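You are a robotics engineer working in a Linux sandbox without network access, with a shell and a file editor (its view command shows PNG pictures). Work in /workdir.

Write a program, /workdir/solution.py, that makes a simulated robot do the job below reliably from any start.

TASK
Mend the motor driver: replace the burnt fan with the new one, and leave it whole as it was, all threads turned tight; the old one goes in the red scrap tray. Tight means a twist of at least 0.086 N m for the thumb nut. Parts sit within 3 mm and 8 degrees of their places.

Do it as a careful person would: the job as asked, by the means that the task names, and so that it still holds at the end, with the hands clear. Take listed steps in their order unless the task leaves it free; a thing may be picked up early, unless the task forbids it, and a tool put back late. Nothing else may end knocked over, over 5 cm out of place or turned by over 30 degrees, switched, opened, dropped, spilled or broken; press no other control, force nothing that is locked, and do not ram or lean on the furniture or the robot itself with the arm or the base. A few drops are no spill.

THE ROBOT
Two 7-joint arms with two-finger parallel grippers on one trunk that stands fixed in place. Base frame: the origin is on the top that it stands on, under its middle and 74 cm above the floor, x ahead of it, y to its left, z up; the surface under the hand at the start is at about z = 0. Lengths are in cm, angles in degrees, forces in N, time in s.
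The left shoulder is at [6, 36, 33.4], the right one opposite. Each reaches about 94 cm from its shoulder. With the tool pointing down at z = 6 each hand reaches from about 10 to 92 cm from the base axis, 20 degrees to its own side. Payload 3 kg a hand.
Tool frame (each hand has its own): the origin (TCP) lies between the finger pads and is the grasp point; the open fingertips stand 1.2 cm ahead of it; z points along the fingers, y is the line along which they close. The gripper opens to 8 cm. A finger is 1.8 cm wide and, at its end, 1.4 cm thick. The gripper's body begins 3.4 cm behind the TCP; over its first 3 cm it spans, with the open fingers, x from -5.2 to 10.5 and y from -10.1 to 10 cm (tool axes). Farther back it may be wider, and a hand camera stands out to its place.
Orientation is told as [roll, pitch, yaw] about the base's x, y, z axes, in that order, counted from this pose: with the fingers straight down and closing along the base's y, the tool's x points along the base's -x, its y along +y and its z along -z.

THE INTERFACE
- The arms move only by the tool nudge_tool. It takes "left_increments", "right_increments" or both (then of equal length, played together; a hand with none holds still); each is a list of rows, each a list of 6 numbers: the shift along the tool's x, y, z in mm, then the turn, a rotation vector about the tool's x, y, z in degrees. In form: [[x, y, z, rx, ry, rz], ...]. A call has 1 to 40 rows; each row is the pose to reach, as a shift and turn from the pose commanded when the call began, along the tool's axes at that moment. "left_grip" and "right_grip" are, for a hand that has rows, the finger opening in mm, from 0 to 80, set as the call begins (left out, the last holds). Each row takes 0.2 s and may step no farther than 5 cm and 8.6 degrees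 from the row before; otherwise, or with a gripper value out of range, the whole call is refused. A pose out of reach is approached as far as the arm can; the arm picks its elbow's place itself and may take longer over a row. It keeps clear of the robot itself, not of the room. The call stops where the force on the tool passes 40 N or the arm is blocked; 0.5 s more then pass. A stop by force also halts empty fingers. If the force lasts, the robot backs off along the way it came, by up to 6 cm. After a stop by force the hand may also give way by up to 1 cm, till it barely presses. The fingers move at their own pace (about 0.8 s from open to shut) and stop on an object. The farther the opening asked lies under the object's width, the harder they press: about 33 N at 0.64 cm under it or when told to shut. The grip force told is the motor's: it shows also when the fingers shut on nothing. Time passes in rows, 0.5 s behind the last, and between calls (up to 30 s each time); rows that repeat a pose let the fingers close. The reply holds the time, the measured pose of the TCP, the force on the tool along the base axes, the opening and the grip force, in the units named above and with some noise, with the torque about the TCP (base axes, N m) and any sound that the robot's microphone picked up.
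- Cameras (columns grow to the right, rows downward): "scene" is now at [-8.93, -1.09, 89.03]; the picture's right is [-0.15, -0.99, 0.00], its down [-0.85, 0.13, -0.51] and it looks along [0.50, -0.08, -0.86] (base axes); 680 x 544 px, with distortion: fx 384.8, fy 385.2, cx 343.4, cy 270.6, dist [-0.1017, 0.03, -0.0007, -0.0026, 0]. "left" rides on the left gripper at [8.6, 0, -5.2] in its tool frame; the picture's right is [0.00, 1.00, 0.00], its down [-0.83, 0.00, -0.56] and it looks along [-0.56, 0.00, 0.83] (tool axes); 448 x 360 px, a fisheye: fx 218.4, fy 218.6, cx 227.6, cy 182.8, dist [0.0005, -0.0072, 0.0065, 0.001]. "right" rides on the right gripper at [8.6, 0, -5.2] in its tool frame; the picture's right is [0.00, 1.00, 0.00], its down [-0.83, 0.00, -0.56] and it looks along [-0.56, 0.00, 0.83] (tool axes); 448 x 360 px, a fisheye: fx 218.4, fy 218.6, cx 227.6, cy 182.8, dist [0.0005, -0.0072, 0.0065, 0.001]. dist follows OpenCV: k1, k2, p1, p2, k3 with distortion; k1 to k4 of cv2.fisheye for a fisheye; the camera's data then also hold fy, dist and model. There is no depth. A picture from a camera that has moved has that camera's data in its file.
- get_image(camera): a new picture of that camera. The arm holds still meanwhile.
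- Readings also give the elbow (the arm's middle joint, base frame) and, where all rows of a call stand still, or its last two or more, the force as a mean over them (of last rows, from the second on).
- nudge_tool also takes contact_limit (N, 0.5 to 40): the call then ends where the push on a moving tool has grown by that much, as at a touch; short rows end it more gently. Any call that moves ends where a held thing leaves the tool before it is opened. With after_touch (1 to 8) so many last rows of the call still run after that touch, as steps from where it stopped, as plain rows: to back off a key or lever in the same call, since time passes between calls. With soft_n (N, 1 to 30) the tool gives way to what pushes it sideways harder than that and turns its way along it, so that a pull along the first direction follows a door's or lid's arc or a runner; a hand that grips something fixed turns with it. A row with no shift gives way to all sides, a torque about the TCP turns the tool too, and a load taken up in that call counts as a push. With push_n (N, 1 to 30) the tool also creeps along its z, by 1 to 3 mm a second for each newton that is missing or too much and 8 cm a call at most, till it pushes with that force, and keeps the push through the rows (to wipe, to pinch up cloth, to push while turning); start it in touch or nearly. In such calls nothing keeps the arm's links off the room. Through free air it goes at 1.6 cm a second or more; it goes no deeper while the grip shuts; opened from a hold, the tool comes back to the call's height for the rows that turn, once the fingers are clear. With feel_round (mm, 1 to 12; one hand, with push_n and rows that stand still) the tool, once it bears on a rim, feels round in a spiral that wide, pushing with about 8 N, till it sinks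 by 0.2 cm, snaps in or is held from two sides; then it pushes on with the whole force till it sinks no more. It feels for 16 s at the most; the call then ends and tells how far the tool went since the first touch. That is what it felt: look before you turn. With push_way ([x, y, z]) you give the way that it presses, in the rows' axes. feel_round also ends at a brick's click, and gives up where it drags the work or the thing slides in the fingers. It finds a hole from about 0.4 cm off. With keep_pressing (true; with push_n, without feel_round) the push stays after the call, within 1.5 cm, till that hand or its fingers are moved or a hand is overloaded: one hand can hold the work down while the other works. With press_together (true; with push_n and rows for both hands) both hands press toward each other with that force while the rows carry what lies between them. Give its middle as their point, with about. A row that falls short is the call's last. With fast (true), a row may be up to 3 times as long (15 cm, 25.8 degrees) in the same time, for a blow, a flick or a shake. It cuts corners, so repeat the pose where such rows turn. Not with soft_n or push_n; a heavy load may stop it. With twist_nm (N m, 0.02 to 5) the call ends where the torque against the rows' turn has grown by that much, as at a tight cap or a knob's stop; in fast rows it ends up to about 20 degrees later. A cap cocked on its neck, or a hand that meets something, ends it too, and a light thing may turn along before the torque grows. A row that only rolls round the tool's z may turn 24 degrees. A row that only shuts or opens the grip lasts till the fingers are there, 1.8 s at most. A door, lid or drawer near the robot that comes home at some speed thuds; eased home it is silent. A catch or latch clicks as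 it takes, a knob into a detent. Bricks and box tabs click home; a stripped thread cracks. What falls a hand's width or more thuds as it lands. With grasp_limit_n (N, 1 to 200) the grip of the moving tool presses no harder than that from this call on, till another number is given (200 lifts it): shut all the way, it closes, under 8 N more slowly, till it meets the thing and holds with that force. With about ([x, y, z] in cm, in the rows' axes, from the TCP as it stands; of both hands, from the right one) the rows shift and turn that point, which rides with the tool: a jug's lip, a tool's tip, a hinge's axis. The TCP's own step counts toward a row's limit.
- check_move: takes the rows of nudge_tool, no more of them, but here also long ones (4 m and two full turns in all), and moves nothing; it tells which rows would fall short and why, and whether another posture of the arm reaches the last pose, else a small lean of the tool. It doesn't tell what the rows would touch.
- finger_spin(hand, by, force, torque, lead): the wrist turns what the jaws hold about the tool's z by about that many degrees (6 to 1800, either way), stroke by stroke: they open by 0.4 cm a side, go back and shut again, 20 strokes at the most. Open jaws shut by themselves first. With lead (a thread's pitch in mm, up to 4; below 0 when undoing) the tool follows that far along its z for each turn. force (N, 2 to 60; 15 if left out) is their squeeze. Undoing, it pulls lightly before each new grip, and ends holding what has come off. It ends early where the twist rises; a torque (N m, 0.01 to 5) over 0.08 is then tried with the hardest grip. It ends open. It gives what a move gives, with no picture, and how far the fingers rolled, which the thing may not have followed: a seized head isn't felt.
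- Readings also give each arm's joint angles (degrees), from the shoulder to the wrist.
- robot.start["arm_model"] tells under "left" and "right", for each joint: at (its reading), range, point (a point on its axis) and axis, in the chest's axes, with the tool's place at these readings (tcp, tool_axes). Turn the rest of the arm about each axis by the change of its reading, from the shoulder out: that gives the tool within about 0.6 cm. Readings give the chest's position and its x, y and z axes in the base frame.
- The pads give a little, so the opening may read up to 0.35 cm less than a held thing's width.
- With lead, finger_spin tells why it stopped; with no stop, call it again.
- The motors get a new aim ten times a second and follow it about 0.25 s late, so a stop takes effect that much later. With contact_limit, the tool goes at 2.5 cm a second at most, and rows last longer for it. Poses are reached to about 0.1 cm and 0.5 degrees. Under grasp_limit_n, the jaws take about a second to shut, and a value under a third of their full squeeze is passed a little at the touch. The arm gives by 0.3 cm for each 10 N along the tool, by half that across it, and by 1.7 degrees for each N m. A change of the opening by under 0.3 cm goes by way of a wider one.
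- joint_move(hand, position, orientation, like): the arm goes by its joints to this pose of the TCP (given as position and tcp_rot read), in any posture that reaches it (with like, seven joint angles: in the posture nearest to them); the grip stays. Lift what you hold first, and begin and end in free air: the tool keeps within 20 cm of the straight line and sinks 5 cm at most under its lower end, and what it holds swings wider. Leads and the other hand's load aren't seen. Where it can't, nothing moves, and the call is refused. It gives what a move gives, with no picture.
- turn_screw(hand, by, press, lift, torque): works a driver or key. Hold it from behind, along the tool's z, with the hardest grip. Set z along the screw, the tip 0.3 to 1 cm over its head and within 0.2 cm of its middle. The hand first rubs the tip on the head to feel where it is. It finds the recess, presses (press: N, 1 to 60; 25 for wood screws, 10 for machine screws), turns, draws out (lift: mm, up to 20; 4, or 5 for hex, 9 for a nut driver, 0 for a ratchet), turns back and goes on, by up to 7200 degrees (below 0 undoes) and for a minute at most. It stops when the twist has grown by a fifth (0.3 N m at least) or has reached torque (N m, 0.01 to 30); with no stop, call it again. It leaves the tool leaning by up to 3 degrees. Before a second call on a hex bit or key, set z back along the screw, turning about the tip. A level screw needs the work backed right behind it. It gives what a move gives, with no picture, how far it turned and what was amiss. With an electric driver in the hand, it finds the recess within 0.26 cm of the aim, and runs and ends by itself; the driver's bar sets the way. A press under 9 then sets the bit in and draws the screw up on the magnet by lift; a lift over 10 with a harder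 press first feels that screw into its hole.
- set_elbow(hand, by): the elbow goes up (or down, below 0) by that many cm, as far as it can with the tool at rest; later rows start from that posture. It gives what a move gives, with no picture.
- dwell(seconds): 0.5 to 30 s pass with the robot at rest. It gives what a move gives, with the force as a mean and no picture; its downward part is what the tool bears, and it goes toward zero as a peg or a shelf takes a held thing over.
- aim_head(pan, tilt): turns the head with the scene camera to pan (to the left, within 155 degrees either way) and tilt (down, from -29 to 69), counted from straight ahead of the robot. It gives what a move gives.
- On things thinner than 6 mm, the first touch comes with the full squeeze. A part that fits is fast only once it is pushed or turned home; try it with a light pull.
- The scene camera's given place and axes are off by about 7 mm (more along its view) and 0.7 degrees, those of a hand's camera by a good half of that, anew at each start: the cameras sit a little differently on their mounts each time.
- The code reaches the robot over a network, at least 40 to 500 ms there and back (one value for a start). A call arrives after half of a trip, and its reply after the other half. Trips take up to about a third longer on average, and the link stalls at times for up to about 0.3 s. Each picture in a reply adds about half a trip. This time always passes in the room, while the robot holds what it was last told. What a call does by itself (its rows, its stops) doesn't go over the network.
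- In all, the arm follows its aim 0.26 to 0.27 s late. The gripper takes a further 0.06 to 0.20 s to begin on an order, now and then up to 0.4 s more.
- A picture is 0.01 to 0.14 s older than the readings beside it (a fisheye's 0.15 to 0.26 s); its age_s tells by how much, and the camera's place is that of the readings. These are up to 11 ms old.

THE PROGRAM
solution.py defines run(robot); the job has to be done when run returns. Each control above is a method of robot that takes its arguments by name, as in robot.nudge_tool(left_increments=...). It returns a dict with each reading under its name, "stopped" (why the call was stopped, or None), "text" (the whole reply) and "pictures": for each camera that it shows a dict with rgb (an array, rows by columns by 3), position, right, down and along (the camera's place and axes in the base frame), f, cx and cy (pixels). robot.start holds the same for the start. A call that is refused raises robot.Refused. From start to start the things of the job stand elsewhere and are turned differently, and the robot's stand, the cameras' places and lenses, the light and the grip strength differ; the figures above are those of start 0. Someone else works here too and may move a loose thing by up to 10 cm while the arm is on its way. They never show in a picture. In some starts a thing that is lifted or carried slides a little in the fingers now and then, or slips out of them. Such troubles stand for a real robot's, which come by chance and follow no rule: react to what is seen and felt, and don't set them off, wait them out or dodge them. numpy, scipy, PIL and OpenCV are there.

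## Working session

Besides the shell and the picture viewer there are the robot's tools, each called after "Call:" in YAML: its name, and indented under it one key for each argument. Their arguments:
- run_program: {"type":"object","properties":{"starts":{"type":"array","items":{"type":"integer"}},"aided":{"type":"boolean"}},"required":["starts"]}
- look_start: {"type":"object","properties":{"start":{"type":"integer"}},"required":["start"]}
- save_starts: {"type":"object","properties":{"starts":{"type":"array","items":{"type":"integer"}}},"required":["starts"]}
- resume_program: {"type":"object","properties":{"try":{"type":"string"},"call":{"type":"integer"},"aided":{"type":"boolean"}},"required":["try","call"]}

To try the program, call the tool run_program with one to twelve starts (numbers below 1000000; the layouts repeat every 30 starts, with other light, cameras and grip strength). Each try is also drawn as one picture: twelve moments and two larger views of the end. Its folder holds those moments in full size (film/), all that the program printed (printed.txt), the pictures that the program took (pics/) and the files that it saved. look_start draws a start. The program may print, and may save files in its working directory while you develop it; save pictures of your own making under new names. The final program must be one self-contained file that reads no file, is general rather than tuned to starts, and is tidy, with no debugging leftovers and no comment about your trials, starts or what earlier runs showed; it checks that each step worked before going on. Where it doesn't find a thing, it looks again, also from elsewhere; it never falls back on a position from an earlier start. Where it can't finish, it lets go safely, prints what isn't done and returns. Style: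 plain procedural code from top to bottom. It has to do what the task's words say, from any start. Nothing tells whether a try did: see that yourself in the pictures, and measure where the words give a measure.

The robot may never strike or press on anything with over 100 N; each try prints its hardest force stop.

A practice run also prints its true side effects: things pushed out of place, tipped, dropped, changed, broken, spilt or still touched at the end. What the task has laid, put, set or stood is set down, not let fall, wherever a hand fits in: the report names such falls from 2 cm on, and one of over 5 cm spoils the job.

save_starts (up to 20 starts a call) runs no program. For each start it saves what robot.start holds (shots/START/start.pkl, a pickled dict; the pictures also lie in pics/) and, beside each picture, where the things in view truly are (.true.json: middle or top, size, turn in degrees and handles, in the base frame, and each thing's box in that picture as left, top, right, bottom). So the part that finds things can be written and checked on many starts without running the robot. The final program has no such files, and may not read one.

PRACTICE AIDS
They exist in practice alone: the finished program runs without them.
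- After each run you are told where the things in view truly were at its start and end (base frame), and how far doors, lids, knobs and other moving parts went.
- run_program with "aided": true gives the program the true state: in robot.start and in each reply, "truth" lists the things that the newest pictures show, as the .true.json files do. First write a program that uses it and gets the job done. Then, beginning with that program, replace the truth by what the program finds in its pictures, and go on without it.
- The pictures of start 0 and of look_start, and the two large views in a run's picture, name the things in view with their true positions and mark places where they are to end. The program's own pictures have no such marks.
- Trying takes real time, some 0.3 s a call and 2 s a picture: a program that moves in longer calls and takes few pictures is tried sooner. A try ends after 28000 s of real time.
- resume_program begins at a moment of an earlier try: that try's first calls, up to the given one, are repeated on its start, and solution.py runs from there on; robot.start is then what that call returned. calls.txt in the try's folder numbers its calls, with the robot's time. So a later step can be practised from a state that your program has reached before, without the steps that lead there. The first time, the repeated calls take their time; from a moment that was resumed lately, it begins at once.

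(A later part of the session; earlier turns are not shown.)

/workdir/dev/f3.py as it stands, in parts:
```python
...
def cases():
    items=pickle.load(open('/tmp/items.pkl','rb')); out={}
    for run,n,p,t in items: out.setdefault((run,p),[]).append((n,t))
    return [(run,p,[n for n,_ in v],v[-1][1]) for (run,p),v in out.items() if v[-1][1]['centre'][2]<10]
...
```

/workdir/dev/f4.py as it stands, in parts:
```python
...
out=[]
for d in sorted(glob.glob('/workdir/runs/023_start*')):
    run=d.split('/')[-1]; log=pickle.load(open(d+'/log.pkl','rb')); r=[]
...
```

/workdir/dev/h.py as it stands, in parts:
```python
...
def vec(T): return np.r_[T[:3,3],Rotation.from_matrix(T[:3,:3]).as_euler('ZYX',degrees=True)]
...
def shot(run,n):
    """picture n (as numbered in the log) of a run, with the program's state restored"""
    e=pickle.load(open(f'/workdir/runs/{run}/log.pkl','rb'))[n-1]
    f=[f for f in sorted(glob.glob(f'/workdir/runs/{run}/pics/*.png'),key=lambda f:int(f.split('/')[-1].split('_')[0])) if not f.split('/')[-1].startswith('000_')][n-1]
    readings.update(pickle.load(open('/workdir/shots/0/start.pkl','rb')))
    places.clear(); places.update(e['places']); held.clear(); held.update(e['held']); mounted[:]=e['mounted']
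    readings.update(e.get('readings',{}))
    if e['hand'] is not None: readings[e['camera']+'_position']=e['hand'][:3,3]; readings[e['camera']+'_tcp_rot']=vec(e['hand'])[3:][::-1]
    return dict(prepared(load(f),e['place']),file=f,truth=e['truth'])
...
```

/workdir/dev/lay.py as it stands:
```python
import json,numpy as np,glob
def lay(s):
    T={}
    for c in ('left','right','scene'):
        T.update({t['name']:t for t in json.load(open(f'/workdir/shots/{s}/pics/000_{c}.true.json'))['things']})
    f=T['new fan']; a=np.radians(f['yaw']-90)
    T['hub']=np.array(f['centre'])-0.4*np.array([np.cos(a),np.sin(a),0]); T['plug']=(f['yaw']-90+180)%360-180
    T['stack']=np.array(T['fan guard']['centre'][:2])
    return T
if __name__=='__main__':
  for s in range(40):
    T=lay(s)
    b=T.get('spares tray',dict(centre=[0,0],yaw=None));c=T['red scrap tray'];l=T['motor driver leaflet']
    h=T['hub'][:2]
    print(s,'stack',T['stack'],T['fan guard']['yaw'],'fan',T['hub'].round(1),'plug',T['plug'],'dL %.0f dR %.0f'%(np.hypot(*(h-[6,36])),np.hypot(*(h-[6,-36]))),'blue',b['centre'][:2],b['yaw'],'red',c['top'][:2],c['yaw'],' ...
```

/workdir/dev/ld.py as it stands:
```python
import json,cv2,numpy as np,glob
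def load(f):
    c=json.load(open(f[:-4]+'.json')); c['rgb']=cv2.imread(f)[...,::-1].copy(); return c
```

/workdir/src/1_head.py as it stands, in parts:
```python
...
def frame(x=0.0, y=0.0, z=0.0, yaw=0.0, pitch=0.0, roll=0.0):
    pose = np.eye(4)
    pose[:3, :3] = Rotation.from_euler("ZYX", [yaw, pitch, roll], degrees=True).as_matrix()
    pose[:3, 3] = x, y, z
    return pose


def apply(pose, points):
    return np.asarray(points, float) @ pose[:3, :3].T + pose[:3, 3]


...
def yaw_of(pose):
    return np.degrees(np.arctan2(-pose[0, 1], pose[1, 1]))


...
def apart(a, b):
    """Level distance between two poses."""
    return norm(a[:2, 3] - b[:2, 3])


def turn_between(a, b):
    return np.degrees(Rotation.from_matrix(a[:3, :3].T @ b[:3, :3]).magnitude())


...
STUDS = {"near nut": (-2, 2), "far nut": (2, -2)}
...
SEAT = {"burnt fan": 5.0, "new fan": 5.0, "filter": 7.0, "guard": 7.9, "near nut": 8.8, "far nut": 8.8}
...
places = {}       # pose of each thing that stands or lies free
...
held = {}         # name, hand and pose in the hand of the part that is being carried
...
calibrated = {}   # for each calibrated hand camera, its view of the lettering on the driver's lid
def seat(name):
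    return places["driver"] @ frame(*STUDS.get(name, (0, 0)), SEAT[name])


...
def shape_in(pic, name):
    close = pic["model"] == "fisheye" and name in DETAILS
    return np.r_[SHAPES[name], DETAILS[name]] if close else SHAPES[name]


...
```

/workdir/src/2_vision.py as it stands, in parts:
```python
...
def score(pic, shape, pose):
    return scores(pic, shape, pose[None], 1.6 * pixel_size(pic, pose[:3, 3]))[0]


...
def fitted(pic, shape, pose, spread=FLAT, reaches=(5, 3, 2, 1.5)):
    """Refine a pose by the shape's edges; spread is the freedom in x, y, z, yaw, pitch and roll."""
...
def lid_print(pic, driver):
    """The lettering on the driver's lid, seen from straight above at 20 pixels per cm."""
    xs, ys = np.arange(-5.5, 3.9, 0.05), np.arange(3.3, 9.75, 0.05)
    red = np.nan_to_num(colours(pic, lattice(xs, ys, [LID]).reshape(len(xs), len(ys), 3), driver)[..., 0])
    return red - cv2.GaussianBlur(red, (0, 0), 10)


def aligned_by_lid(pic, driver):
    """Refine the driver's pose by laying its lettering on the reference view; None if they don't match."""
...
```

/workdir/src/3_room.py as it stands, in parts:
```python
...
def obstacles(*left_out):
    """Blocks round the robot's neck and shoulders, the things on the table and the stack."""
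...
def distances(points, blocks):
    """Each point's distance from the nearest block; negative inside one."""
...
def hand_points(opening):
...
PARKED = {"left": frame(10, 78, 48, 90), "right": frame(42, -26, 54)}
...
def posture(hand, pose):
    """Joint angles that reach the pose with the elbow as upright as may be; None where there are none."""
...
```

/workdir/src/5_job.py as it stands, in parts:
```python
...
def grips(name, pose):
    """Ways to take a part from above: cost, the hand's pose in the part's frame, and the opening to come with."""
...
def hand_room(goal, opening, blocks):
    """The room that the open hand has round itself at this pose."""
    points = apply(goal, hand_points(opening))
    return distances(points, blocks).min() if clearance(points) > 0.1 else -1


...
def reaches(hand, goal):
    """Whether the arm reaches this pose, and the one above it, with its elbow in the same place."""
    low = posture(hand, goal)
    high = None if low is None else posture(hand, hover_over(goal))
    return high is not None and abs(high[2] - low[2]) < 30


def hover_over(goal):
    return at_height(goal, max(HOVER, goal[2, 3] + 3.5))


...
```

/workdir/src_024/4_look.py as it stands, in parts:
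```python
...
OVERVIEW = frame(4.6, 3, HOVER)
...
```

View /tmp/a.png

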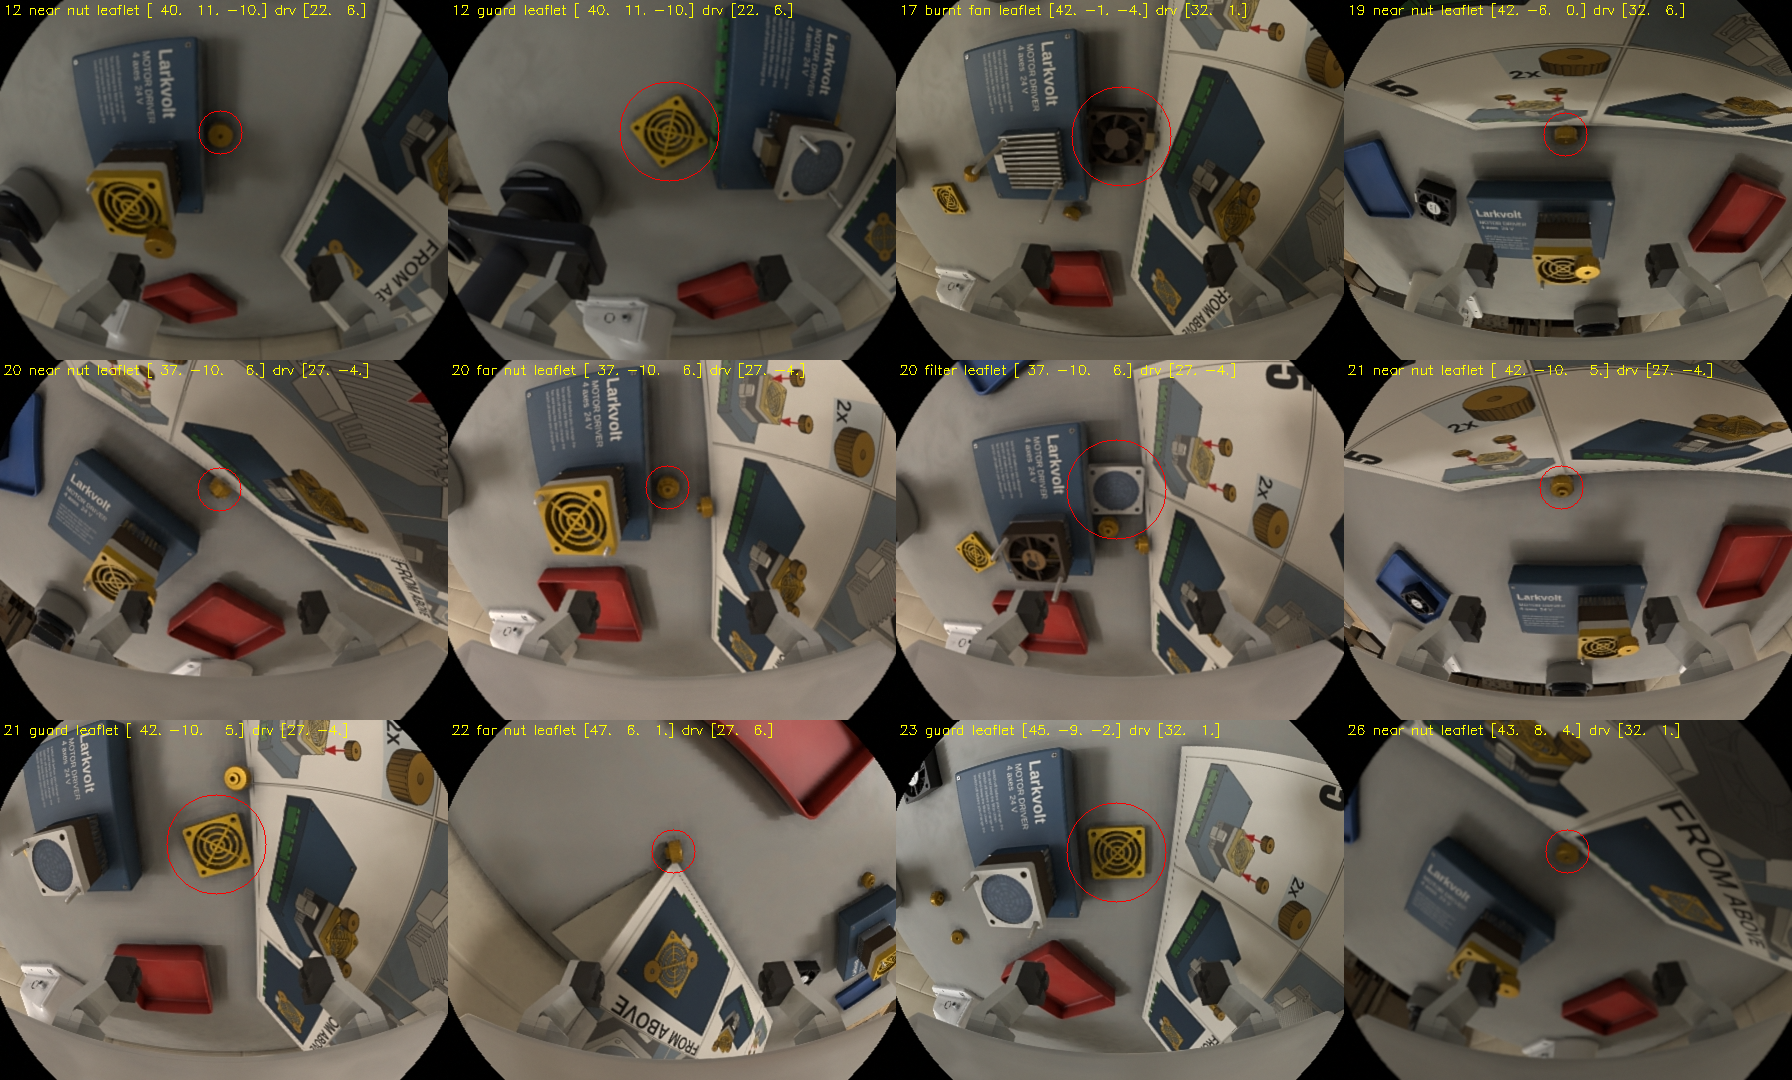

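```bash
cd /workdir/dev && cat > f7.py <<'EOF'
from f3 import *
import h
res={**pickle.load(open('/tmp/a.png.pkl','rb')),**pickle.load(open('/tmp/b.png.pkl','rb'))}
want=[('12','near nut'),('12','guard'),('17','burnt fan'),('19','near nut'),('20','near nut'),('20','far nut'),('20','filter'),('21','near nut'),('21','guard'),('22','far nut'),('23','guard'),('26','near nut')]
for run,name,ns,t in cases():
    if (run[9:],name) in want:
        shot(run,ns[0]); held.clear()
        for k in list(places):
            if k in SEAT and k!='new fan': del places[k]
        pose=res[run,name]; blocks=obstacles(name); out=[]
        for c,g,op in grips(name,pose):
            out.append((hand_room(pose@g,op,blocks),g,op))
        out.sort(key=lambda o:-o[0]); ok=[o for o in out if o[0]>0.1]
        r,g,op=out[0]; pts=apply(pose@g,hand_points(op)); i=distances(pts,blocks).argmin()
        print(run[9:],name,vec(pose).round(),'grips',len(out),'room ok',len(ok),'best %.2f'%r,'at',hand_points(op)[i].round(1),pts[i].round(1),'hand',vec(pose@g)[3:].round(),
          'reach L/R',[sum(reaches(hd,pose@o[1]) for o in ok[:20]) for hd in PARKED],'low',[sum(posture(hd,pose@o[1]) is not None for o in ok[:20]) for hd in PARKED],'hover',sum(hand_room(hover_over(pose@o[1]),o[2],blocks)>0.8 for o in ok[:20]))
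EOF
OMP_NUM_THREADS=1 python3 f7.py; ls ../runs/024_start21/film | head -20
```

```text
12 near nut [28.  8.  0.  0.  0.  0.] grips 960 room ok 0 best -1.00 at [-4.5 -2.2  3.4] [21.9  5.9  2.1] hand [  0. -30.   0.] reach L/R [0, 0] low [0, 0] hover 0
12 guard [12.  5.  0. 33.  0.  0.] grips 80 room ok 0 best -0.40 at [ 0.9 -4.9  1.7] [16.2  2.3  3.2] hand [33. 15.  0.] reach L/R [0, 0] low [0, 0] hover 0
17 burnt fan [  39.    2.    0. -180.    0.    0.] grips 192 room ok 0 best 0.01 at [-4.5 -2.2  6.5] [34.5 -0.3  8.5] hand [0. 0. 0.] reach L/R [0, 0] low [0, 0] hover 0
19 near nut [  42.    6.    0. -171.   33.    0.] grips 2304 room ok 0 best -0.16 at [-10.5   2.2  10. ] [50.1  1.5 13.1] hand [175.   7.  -8.] reach L/R [0, 0] low [0, 0] hover 0
20 near nut [36. -6.  1.  7. 68.  0.] grips 1056 room ok 0 best -0.58 at [-0.9  2.7 -1.2] [38.  -8.8  1.2] hand [-173.    2.    0.] reach L/R [0, 0] low [0, 0] hover 0
20 far nut [ 33.  -4.   1. 180.   0. 180.] grips 2880 room ok 0 best -0.72 at [-1.6 -8.8  6.5] [39.9  2.9  6.9] hand [165. -25.  -0.] reach L/R [0, 0] low [0, 0] hover 0
20 filter [34. -0.  0.  0. -6.  6.] grips 80 room ok 0 best -0.90 at [ 5.  -1.6 24. ] [48.9 -3.7 21.6] hand [ 3. 24.  7.] reach L/R [0, 0] low [0, 0] hover 0
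21 near nut [  40.    0.    2. -177.   22. -180.] grips 2688 room ok 0 best -0.21 at [ 3.2 10.1  3.4] [43.1 10.6  5.6] hand [ 3. -2. -0.] reach L/R [0, 0] low [0, 0] hover 0
21 guard [39. -6.  0. 16.  0.  0.] grips 80 room ok 0 best 0.01 at [  3.2 -10.1   3.4] [31.3  2.5  3. ] hand [-164.   30.    0.] reach L/R [0, 0] low [0, 0] hover 0
22 far nut [ 47. -16.   1. 159.  82.   0.] grips 1024 room ok 0 best -0.30 at [ 0.9  2.7 -1.2] [ 47.9 -13.6   2.2] hand [-29. -21.  16.] reach L/R [0, 0] low [0, 0] hover 0
23 guard [40.  2.  0.  2.  0.  0.] grips 80 room ok 0 best -0.42 at [-8.5 -2.2  3.4] [48.4  4.4  4.9] hand [-178.    0.    0.] reach L/R [0, 0] low [0, 0] hover 0
26 near nut [  43.    1.    0. -163.   31.   -0.] grips 2400 room ok 0 best -0.51 at [-10.5  -2.2  10. ] [51.1  2.3 13.8] hand [-177.   10.   -8.] reach L/R [0, 0] low [0, 0] hover 0
00_0s.png
01_24s.png
02_51s.png
03_107s.png
04_163s.png
05_219s.png
06_288s.png
07_363s.png
08_476s.png
09_555s.png
10_663s.png
11_770s.png
```

```bash
cd /workdir/dev && cat > f8.py <<'EOF'
from h import *
rows=[]; nuts=[]
for d in sorted(glob.glob('/workdir/runs/023_start*')):
    run=d.split('/')[-1]; log=pickle.load(open(d+'/log.pkl','rb')); ref=False; r=[]; k=[]
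    for n,e in enumerate(log,1):
        if e['camera']!='left' or 'driver' not in e['places']: continue
        off=inv(e['places']['driver'])@e['hand']
        if not ref and n>5 and apart(off,OVERVIEW)<0.3 and abs(off[2,3]-13)<0.2:
            pic=shot(run,n+1); calibrated['left']=lid_print(pic,log[n+1]['places']['driver']); ref=True
        if ref and apart(off,OVERVIEW)<0.3 and abs(off[2,3]-13)<0.2:
            pic=shot(run,n)
            for name in STUDS:
                if 'guard' in mounted:
                    shape=shape_in(pic,name); p=fitted(pic,shape,seat(name),(0.2,0.2,0.3,3,3,3),(3,2,1.5)); o=inv(seat(name))@p
                    nuts.append((name,name in mounted,bool(held),score(pic,shape,p),norm(o[:3,3]),turn_between(o,frame())))
        if ref and e['held'] and norm(off[:2,3])<3.5 and 12<off[2,3]<14:
            pic=shot(run,n); p=aligned_by_lid(pic,places['driver'])
            r.append('%s y%.0f %s'%(e['held']['name'][:4],yaw_of(off),None if p is None else vec(inv(places['driver'])@p)[[0,1,3]].round(2).tolist()))
    print(run[9:],' | '.join(r).replace(', ',','))
for name in STUDS:
    for m in (True,False):
        a=np.array([x[3:] for x in nuts if x[0]==name and x[1]==m and not x[2]])
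        if len(a): print(name,m,len(a),'min',a.min(0).round(2),'max',a.max(0).round(2))
EOF
OMP_NUM_THREADS=1 python3 f8.py
```

```text
1 new  y-0 None | filt y0 None | guar y-0 None | far  y0 None | near y-0 None
10 new  y-0 [0.1,0.06,0.26] | filt y-0 [0.09,0.01,0.3] | guar y-0 [0.17,0.05,0.28] | far  y-0 None | near y-0 [0.11,-0.03,0.23]
11 
12 
13 new  y-0 None | filt y0 None | guar y0 None | far  y0 None | near y-0 None
14 new  y-0 None | filt y-0 None | guar y-0 None | far  y0 None | near y-0 None
3 new  y-0 None | filt y0 None | guar y0 None
4 
6 new  y-180 None | filt y0 None | guar y-0 None | far  y0 None | near y-0 None
7 new  y-0 None | filt y-0 None | guar y-0 None | far  y-0 None | near y-0 None
8 
9 new  y-0 None | filt y-0 None | guar y0 None | far  y-0 None | near y-0 None
near nut True 15 min [0.7  0.02 1.18] max [0.8  0.13 3.52]
near nut False 30 min [-0.01  0.01  0.07] max [0.43 0.17 0.66]
far nut True 26 min [0.75 0.03 0.14] max [0.84 0.15 1.52]
far nut False 19 min [0.07 0.   0.01] max [0.43 0.14 1.02]
```

```bash
cd /workdir && wc -l src/*.py && cat build.sh && cat src/1_head.py
```

```text
  252 src/1_head.py
  210 src/2_vision.py
  288 src/3_room.py
  355 src/4_look.py
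  485 src/5_job.py
 1590 total
#!/bin/sh
cd /workdir
cat src/[0-9]_*.py > solution.py
[ "$1" = final ] || cat dev/log.py >> solution.py
[ -n "$2" ] && cat "$2" >> solution.py
python3 -m py_compile solution.py && python3 -m pyflakes solution.py 2>/dev/null; wc -l solution.py
"""Replace the burnt fan of the motor driver and leave the driver whole.

Lengths are in cm and angles in degrees. Poses are 4 x 4 matrices in the base frame.
A part's pose lies in the middle of its underside; a fan's plug points along its -x.
The driver's pose lies on the table, under the middle of its fan stack.
A hand's pose lies in the TCP, with z up along the wrist and the camera on its -x side.
"""
import heapq
import itertools

import cv2
import numpy as np
from numpy.linalg import inv, norm
from scipy.spatial.transform import Rotation


class Setback(Exception):
    """A step did not work out and has to be begun again."""


class NoWay(Setback):
    """An arm has no clear way to a pose."""


# ---------------------------------------------------------------- geometry

def frame(x=0.0, y=0.0, z=0.0, yaw=0.0, pitch=0.0, roll=0.0):
    pose = np.eye(4)
    pose[:3, :3] = Rotation.from_euler("ZYX", [yaw, pitch, roll], degrees=True).as_matrix()
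    pose[:3, 3] = x, y, z
    return pose


def apply(pose, points):
    return np.asarray(points, float) @ pose[:3, :3].T + pose[:3, 3]


def raised(pose, by):
    return frame(z=by) @ pose


def at_height(pose, z):
    return raised(pose, z - pose[2, 3])


def unshifted(pose):
    return frame(*-pose[:3, 3]) @ pose


def wrapped(angle):
    return (angle + 180) % 360 - 180


def yaw_of(pose):
    return np.degrees(np.arctan2(-pose[0, 1], pose[1, 1]))


def pitch_of(pose):
    return np.degrees(np.arctan2(-pose[2, 0], pose[2, 2]))


def tilt_of(pose):
    return np.degrees(np.arccos(np.clip(pose[2, 2], -1, 1)))


def apart(a, b):
    """Level distance between two poses."""
    return norm(a[:2, 3] - b[:2, 3])


def turn_between(a, b):
    return np.degrees(Rotation.from_matrix(a[:3, :3].T @ b[:3, :3]).magnitude())


def lattice(*axes):
    return np.stack(np.meshgrid(*axes, indexing="ij"), -1).reshape(-1, len(axes)).astype(float)


def steps(half, step):
    count = int(round(half / step))
    return np.arange(-count, count + 1) * step


# ---------------------------------------------------------------- the things of the job

STUDS = {"near nut": (-2, 2), "far nut": (2, -2)}
FANS = ("burnt fan", "new fan")
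SEAT = {"burnt fan": 5.0, "new fan": 5.0, "filter": 7.0, "guard": 7.9, "near nut": 8.8, "far nut": 8.8}
HEIGHT = {"burnt fan": 2.0, "new fan": 2.0, "filter": 0.9, "guard": 0.9, "near nut": 1.4, "far nut": 1.4}
WIDTH = {name: 2.0 if name in STUDS else 5.0 for name in SEAT}
TRAYS = {"scrap tray": (6.25, 7.0, 3.0), "spares tray": (6.25, 6.25, 1.4)}   # half sizes and height
TRAY_FLOOR = 0.4
LID = 3.55
STUD_TIP = 9.6
PITCH = 0.07
SNUG, TIGHT = 0.12, 0.15   # twists in N m: where the quick turning of a nut ends, and what it must then bear

readings = {}     # the robot's latest readings
places = {}       # pose of each thing that stands or lies free
leads = {}        # for a part whose place is not known, where it was last
mounted = []      # parts that sit on the driver
held = {}         # name, hand and pose in the hand of the part that is being carried
cameras = {}      # each hand camera's pose in its hand, and the correction of the scene camera's pose
calibrated = {}   # for each calibrated hand camera, its view of the lettering on the driver's lid


def seat(name):
    return places["driver"] @ frame(*STUDS.get(name, (0, 0)), SEAT[name])


def stack_top():
    return max((SEAT[name] + HEIGHT[name] for name in mounted if name not in STUDS), default=SEAT["new fan"])


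def centre_of(name, pose):
    return apply(pose, [0, 0, HEIGHT[name] / 2])


# ---------------------------------------------------------------- what they look like
# A shape is a list of edge points: place (3), outward normal (3), the colour weights by which the
# inside exceeds the outside (3), and the depth and inset of the wall below the edge (2).

LIGHT = np.array([1, 1, 1]) / 3
YELLOW = np.array([0.5, 0.5, -1])
BLUE = np.array([-1, 0, 1])
RED = np.array([1, -1, 0])


def edge_points(xy, normals, z, colour, wall=(0, 0)):
    n = len(xy)
    return np.c_[xy, np.zeros(n) + z, normals, np.zeros(n), np.tile(np.r_[colour, wall], (n, 1))]


def circle(x, y, z, radius, count, colour, wall=(0, 0)):
    angle = (np.arange(count) + 0.5) * 2 * np.pi / count
    out = np.c_[np.cos(angle), np.sin(angle)]
    return edge_points(out * radius + [x, y], out, z, colour, wall)


def rectangle(x, y, z, half_x, half_y, count, colour, wall=(0, 0)):
    along, one = np.linspace(-0.85, 0.85, count), np.ones(count)
    xy = np.r_[np.c_[one, along], np.c_[-one, along], np.c_[along, one], np.c_[along, -one]]
    normals = np.repeat([[1, 0], [-1, 0], [0, 1], [0, -1]], count, 0)
    return edge_points(xy * [half_x, half_y] + [x, y], normals, z, colour, wall)


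def corner_holes(z, colour):
    return np.vstack([circle(x, y, z, 0.23, 12, colour) for x, y in lattice([-2, 2], [-2, 2])])


def fan_shape(label):
    return np.r_[rectangle(0, 0, 2, 2.5, 2.5, 12, -LIGHT / 0.35, (2, 0)), circle(0, 0, 2, 1.03, 36, label)]


def fan_face():
    """The opening, the holes and the four struts of a fan."""
    along = np.array([-1.9, -1.7, -1.5, 1.5, 1.7, 1.9])
    struts = [edge_points(np.c_[along, 0 * along + 0.11 * side], np.tile([0, side], (6, 1)), 2, LIGHT / 0.15)
              for side in (-1, 1)]
    crossed = [strut[:, [1, 0, 2, 4, 3, 5, 6, 7, 8, 9, 10]] for strut in struts]
    return np.vstack([circle(0, 0, 2, 2.3, 28, -LIGHT / 0.15), corner_holes(2, -LIGHT / 0.15)] + struts + crossed)


def driver_shape():
    box = rectangle(-0.82, 2.515, 3.45, 4.96, 7.44, 24, BLUE / 0.2, (3.4, 0))
    box[box[:, 3] < 0, 9] = 2.0
    return box


def leaflet_shape():
    """The foot, the sides and the dark panel of the leaflet, whose pose lies in the middle of its foot."""
    across, up = np.linspace(-20, 20, 21), np.linspace(0.4, 9.5, 12)
    foot = edge_points(np.c_[0 * across + 0.1, across], np.tile([-1, 0], (21, 1)), 0, LIGHT / 0.25)
    sides = [edge_points(np.c_[up, 0 * up + 21 * side], np.tile([0, side], (12, 1)), 0, LIGHT / 0.25)
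             for side in (-1, 1)]
    shape = np.vstack([foot, rectangle(3.4, -12.2, 0, 2.2, 6.9, 6, -LIGHT / 0.6)] + sides)
    shape[:, 2] = shape[:, 0] * 26.5 / 13.6
    return shape


SHAPES = {
    "driver": driver_shape(),
    "leaflet": leaflet_shape(),
    "scrap tray": rectangle(0, 0, 2.9, 6.25, 7, 14, RED / 0.3, (2.75, 0.45)),
    "spares tray": rectangle(0, 0, 1.3, 6.22, 6.22, 14, BLUE / 0.35, (1.25, 0.5)),
    "new fan": fan_shape(LIGHT / 0.6),
    "burnt fan": fan_shape(-BLUE / 0.25),
    "filter": np.r_[circle(0, 0, 0.9, 2.13, 56, BLUE / 0.6 - LIGHT / 0.8),
                    rectangle(0, 0, 0.9, 2.49, 2.49, 10, LIGHT / 0.3)],
    "guard": rectangle(0, 0, 0.9, 2.495, 2.495, 14, YELLOW / 0.5, (0.86, 0)),
    **dict.fromkeys(STUDS, circle(0, 0, 1.4, 0.99, 40, YELLOW / 0.35, (0.9, 0))),
}
DETAILS = {   # what only a hand's camera resolves
    "filter": corner_holes(0.9, -LIGHT / 0.35),
    "guard": np.r_[corner_holes(0.9, -LIGHT / 0.3), circle(0, 0, 0.9, 2.235, 36, -LIGHT / 0.25)],
    **dict.fromkeys(FANS, fan_face()),
    **dict.fromkeys(STUDS, circle(0, 0, 1.4, 0.207, 12, -LIGHT / 0.2)),
}


def shape_in(pic, name):
    close = pic["model"] == "fisheye" and name in DETAILS
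    return np.r_[SHAPES[name], DETAILS[name]] if close else SHAPES[name]


def stack_shape():
    """Guard and nuts as they sit on the whole driver."""
    guard = np.r_[SHAPES["guard"], DETAILS["guard"]]
    guard = guard[guard[:, 0] * guard[:, 1] > 0]
    guard[:, 2] += SEAT["guard"]
    return np.vstack([guard] + [circle(x, y, 10.2, 0.207, 16, -LIGHT / 0.25) for x, y in STUDS.values()])


# A solid shows a part in any attitude. It is a list of edge points: place (3), colour weights (3), the edge's
# direction (3) and the normals of the two faces that meet there (3 each). An edge shows where just one of them does.

def creases(shape, z, face, wall=1, slope=0):
    """Edges between the upper (face 1) or lower (face -1) side and the wall; with no wall, marks on that side."""
    out, normal = shape[:, 3:6], np.tile([0, 0, face], (len(shape), 1))
    return np.c_[shape[:, :2], 0 * out[:, 0] + z, shape[:, 6:9], np.cross(normal, out), normal, wall * out + slope * normal]


def corners(radius, count, heights, colour):
    ring = np.vstack([circle(0, 0, z, radius, count, colour) for z in heights])
    walls = [apply(frame(yaw=side * 180 / count), ring[:, 3:6]) for side in (-1, 1)]
    return np.c_[ring[:, :3], ring[:, 6:9], np.cross(*walls), walls[0], walls[1]]


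def slab(rim, low, high, marks):
    return np.r_[creases(rim, high, 1), creases(rim, low, -1), creases(marks, high, 1, 0), creases(marks, 0, -1, 0)]


def square_solid(height, colour, marks):
    return np.r_[slab(rectangle(0, 0, 0, 2.5, 2.5, 5, colour), 0, height, marks),
                 corners(3.49, 4, np.arange(0.45, height, 1.1), colour)]


def nut_solid():
    brass = YELLOW / 0.3
    return np.r_[slab(circle(0, 0, 0, 1, 14, brass), 0.5, 1.4, circle(0, 0, 0, 0.2, 10, -YELLOW / 0.2)),
                 corners(1, 14, (0.65, 0.95, 1.25), brass), creases(circle(0, 0, 0, 0.5, 10, brass), 0, -1, 1, 1)]


SOLIDS = {
    "guard": square_solid(0.9, YELLOW / 0.4, circle(0, 0, 0, 2.235, 8, -YELLOW / 0.25)),
    "filter": square_solid(0.9, LIGHT / 0.25, circle(0, 0, 0, 2.13, 16, BLUE / 0.5 - LIGHT / 0.6)),
    **dict.fromkeys(FANS, square_solid(2, -LIGHT / 0.3, np.r_[circle(0, 0, 0, 1.03, 8, LIGHT / 0.08),
                                                              circle(0, 0, 0, 2.3, 8, -LIGHT / 0.1)])),
    **dict.fromkeys(STUDS, nut_solid()),
}
```

```bash
cd /workdir && cat src/2_vision.py
```

```text
# ---------------------------------------------------------------- finding shapes in pictures

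def given_place(pic):
    place = np.eye(4)
    place[:3, :3] = Rotation.from_matrix(np.c_[pic["right"], pic["down"], pic["along"]]).as_matrix()
    place[:3, 3] = pic["position"]
    return place


def prepared(pic, place):
    """The picture with the camera's pose, and with its colours relative to the table's grey."""
    rgb = pic["rgb"].astype(np.float32)
    high, low = rgb.max(2), rgb.min(2)
    image = rgb / np.median(rgb[(high > 45) & (low > 0.65 * high)], axis=0)
    if pic["model"] == "fisheye":
        rows, columns = np.indices(high.shape)
        image[np.hypot(columns - pic["cx"], rows - pic["cy"]) > 0.48 * high.shape[1]] = np.nan
    return dict(pic, image=image, place=place)


def pixels(pic, points):
    """Pixel positions of points that are given in the camera's frame."""
    x, y, z = np.moveaxis(points, -1, 0)
    k = pic["dist"]
    if pic["model"] == "fisheye":
        r = np.hypot(x, y) + 1e-9
        a = np.arctan2(r, z)
        s = a * (1 + a**2 * (k[0] + a**2 * (k[1] + a**2 * (k[2] + a**2 * k[3])))) / r
        u, v = x * s, y * s
    else:
        a, b = x / np.maximum(z, 1.0), y / np.maximum(z, 1.0)
        r = a * a + b * b
        s = 1 + r * (k[0] + r * (k[1] + r * k[4]))
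        u = a * s + 2 * k[2] * a * b + k[3] * (r + 2 * a * a)
        v = b * s + 2 * k[3] * a * b + k[2] * (r + 2 * b * b)
    return np.stack([pic["f"] * u + pic["cx"], pic["fy"] * v + pic["cy"]], -1)


def colours_at(pic, uv):
    return cv2.remap(pic["image"], uv.astype(np.float32), None, cv2.INTER_LINEAR, borderValue=(np.nan,) * 3)


def colours(pic, points, pose=np.eye(4)):
    """Colours at a two-dimensional array of points that are given in the frame of pose."""
    return colours_at(pic, pixels(pic, apply(inv(pic["place"]) @ pose, points)))


def outline(shape, eye):
    """The shape's points as they are seen from eye, which is given in the shape's frame."""
    normal, depth, inset, up = shape[:, 3:6], shape[:, 9:10], shape[:, 10:], np.array([0, 0, 1])
    wall_shows = ((eye[..., None, :] - shape[:, :3]) * (normal * depth - up * inset)).sum(-1, keepdims=True) > 0
    return shape[:, :3] - wall_shows * (up * depth + normal * inset)


def scores(pic, shape, poses, gap):
    """How well the shape's edges show at each pose, up to 1."""
    turns, spots = poses[:, :3, :3], poses[:, None, :3, 3]
    points = outline(shape, ((pic["place"][:3, 3] - spots) @ turns)[:, 0])
    inner, outer = (colours(pic, (points + side * shape[:, 3:6]) @ turns.transpose(0, 2, 1) + spots)
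                    for side in (-gap, gap))
    return np.nan_to_num(((inner - outer) * shape[:, 6:9]).sum(2)).clip(-0.5, 1).mean(1)


def pixel_size(pic, point):
    return norm(point - pic["place"][:3, 3]) / pic["f"]


def score(pic, shape, pose):
    return scores(pic, shape, pose[None], 1.6 * pixel_size(pic, pose[:3, 3]))[0]


def best_pose(pic, shape, spots, turns, gap):
    """The best of all poses that join one of the spots with one of the turns."""
    sparse = shape[np.linspace(0, len(shape) - 1, 23).astype(int)]
    kept = []
    for turn, start in itertools.product(turns, range(0, len(spots), 8000)):
        poses = np.tile(turn, (len(spots[start:start + 8000]), 1, 1))
        poses[:, :3, 3] += spots[start:start + 8000]
        kept.append(poses[np.argsort(-scores(pic, sparse, poses, gap))[:40]])
    kept = np.concatenate(kept)
    return kept[scores(pic, shape, kept, gap).argmax()]


def edges_near(pic, shape, seen, reach):
    """Edges within reach pixels of the shape's points; seen is the shape's pose in the camera's frame."""
    points = outline(shape, inv(seen)[:3, 3])
    uv = pixels(pic, apply(seen, points))
    along = pixels(pic, apply(seen, points + 0.01 * np.cross([0, 0, 1], shape[:, 3:6]))) - uv
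    out = np.c_[-along[:, 1], along[:, 0]] / norm(along, axis=1)[:, None]
    out *= np.sign(((pixels(pic, apply(seen, points + 0.01 * shape[:, 3:6])) - uv) * out).sum(1))[:, None]
    offsets = steps(reach + 1, 0.5)
    profile = (colours_at(pic, uv[:, None] + out[:, None] * offsets[:, None]) * shape[:, None, 6:9]).sum(2)
    fall = np.nan_to_num(profile[:, :-3] - profile[:, 3:])
    peak = (fall * (1 - 0.3 * np.abs(offsets[:-3] + 0.75) / reach)).argmax(1).clip(1, fall.shape[1] - 2)
    before, top, after = (fall[np.arange(len(shape)), peak + i] for i in (-1, 0, 1))
    bend = np.minimum(before - 2 * top + after, -1e-6)
    good = (top > 0.2) & (np.abs(before - after) < -2 * bend)
    uv = uv + out * (offsets[peak] + 0.75 + 0.25 * (before - after) / bend)[:, None]
    return points[good], uv[good], out[good], np.minimum(top[good] / 0.7, 1)


def solved(pics, edges, seen_at, x, spread, tolerance):
    """Robust least squares for the parameters x, which are expected to lie within spread of zero."""
    def misses(x):
        return np.concatenate([((uv - pixels(pic, apply(seen_at(x, pic), points))) * out).sum(1)
                               for pic, (points, uv, out, _) in zip(pics, edges)])

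    strength = np.concatenate([found[3] for found in edges])
    prior = np.diag(1 / np.maximum(spread, 1e-4) ** 2)
    for _ in range(4):
        miss = misses(x)
        slope = np.array([(misses(x + change) - miss) / 1e-3 for change in 1e-3 * np.eye(len(x))])
        weighted = slope * strength**2 / (1 + (miss / tolerance) ** 2)
        x = x - np.linalg.solve(weighted @ slope.T + prior, weighted @ miss + prior @ x)
    return x


FLAT = (1, 1, 0, 10, 0, 0)


def fitted(pic, shape, pose, spread=FLAT, reaches=(5, 3, 2, 1.5)):
    """Refine a pose by the shape's edges; spread is the freedom in x, y, z, yaw, pitch and roll."""
    def seen_at(x, pic):
        return inv(pic["place"]) @ pose @ frame(*x)

    x = np.zeros(6)
    for reach in reaches:
        x = solved([pic], [edges_near(pic, shape, seen_at(x, pic), reach)], seen_at, x, spread, reach / 3.5)
    return pose @ frame(*x)


def found(pic, shape, spots, yaws, step):
    """Search for an upright shape; gives its pose and its score."""
    size = pixel_size(pic, spots.mean(0))
    pose = best_pose(pic, shape, spots, [frame(yaw=yaw) for yaw in yaws], max(step, 1.6 * size))
    pose = fitted(pic, shape, pose, reaches=(float(np.clip(round(1.5 * step / size), 2, 6)), 2, 1.5))
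    return pose, score(pic, shape, pose)


def around(pose, half, step):
    return lattice(steps(half, step), steps(half, step), [0]) + pose[:3, 3]


def solid_scores(pic, solid, poses, gap):
    """How well the solid's edges show at each pose, up to 1."""
    turns, spots = poses[:, :3, :3], poses[:, None, :3, 3]
    rays = (pic["place"][:3, 3] - spots) @ turns - solid[:, :3]
    side = 1.0 * ((rays * solid[:, 9:12]).sum(2) > 0) - ((rays * solid[:, 12:]).sum(2) > 0)
    out = np.cross(solid[:, 6:9], rays)
    out *= (gap * side / norm(out, axis=2))[..., None]
    inner, outer = (colours(pic, points @ turns.transpose(0, 2, 1) + spots)
                    for points in (solid[:, :3] - out, solid[:, :3] + out))
    fits = np.tanh(np.nan_to_num(((inner - outer) * solid[:, 3:6]).sum(2))).clip(-0.5)
    return fits.sum(1) / np.abs(side).sum(1)


def with_plug(pics, name, pose):
    """The fan's pose, turned in quarter turns so that its plug points along -x."""
    plug = lattice([-3.15, -2.95], [-0.4, 0, 0.4], [1.0, 1.4])
    patches = np.array([plug, plug + [0, 1.7, 0], plug - [0, 1.7, 0]])

    def contrast(pic, option):
        ray = np.linspace(plug.mean(0), apply(inv(option), pic["place"][:3, 3]), 200)
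        if distances(ray, blocks_of(name, frame())[:1]).min() < 0:
            return 0.05
        tones = np.nan_to_num(colours(pic, patches, option) @ (LIGHT if name == "new fan" else -BLUE)).mean(1)
        return tones[0] - tones[1:].max()

    return max((pose @ frame(yaw=yaw) for yaw in (0, 90, 180, 270)),
               key=lambda option: sum(contrast(pic, option) for pic in pics) + min(0, apply(option, plug)[:, 2].mean()))


def shows_boss(pics, centre):
    """Whether the upper side of a level nut is stepped, as it is when the nut lies upside down."""
    rings = np.array([circle(0, 0, 0.7, radius, 24, LIGHT)[:, :3] for radius in np.arange(0.4, 0.81, 0.05)])
    reds = [np.nan_to_num(colours(pic, rings + centre)[..., 0], nan=1) for pic in pics]
    return np.median([np.abs(red[2:] - red[:-2]).mean() / red.mean() for red in reds]) > 0.038


def label_light(pics, pose):
    """How light the middle of a fan's top is; between a label and a bare hub if no picture shows it."""
    eyes = [apply(inv(pose @ frame(z=2)), pic["place"][:3, 3]) for pic in pics]
    hub = circle(0, 0, 2, 0.7, 16, LIGHT)[None, :, :3]
    lights = [np.median(np.nan_to_num(colours(pic, hub, pose)) @ LIGHT)
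              for pic, eye in zip(pics, eyes) if eye[2] > 0.25 * norm(eye)]
    return max(lights, default=0.65)


def lid_print(pic, driver):
    """The lettering on the driver's lid, seen from straight above at 20 pixels per cm."""
    xs, ys = np.arange(-5.5, 3.9, 0.05), np.arange(3.3, 9.75, 0.05)
    red = np.nan_to_num(colours(pic, lattice(xs, ys, [LID]).reshape(len(xs), len(ys), 3), driver)[..., 0])
    return red - cv2.GaussianBlur(red, (0, 0), 10)


def aligned_by_lid(pic, driver):
    """Refine the driver's pose by laying its lettering on the reference view; None if they don't match."""
    try:
        likeness, warp = cv2.findTransformECC(calibrated["left"], lid_print(pic, driver),
                                              np.eye(2, 3, dtype=np.float32), cv2.MOTION_EUCLIDEAN)
    except cv2.error:
        return None
    if likeness < 0.75:
        return None
    shift = frame(0.05 * warp[1, 2], 0.05 * warp[0, 2], 0, np.degrees(np.arctan2(warp[0, 1], warp[0, 0])))
    return driver @ frame(-5.5, 3.3) @ shift @ frame(5.5, -3.3)
```

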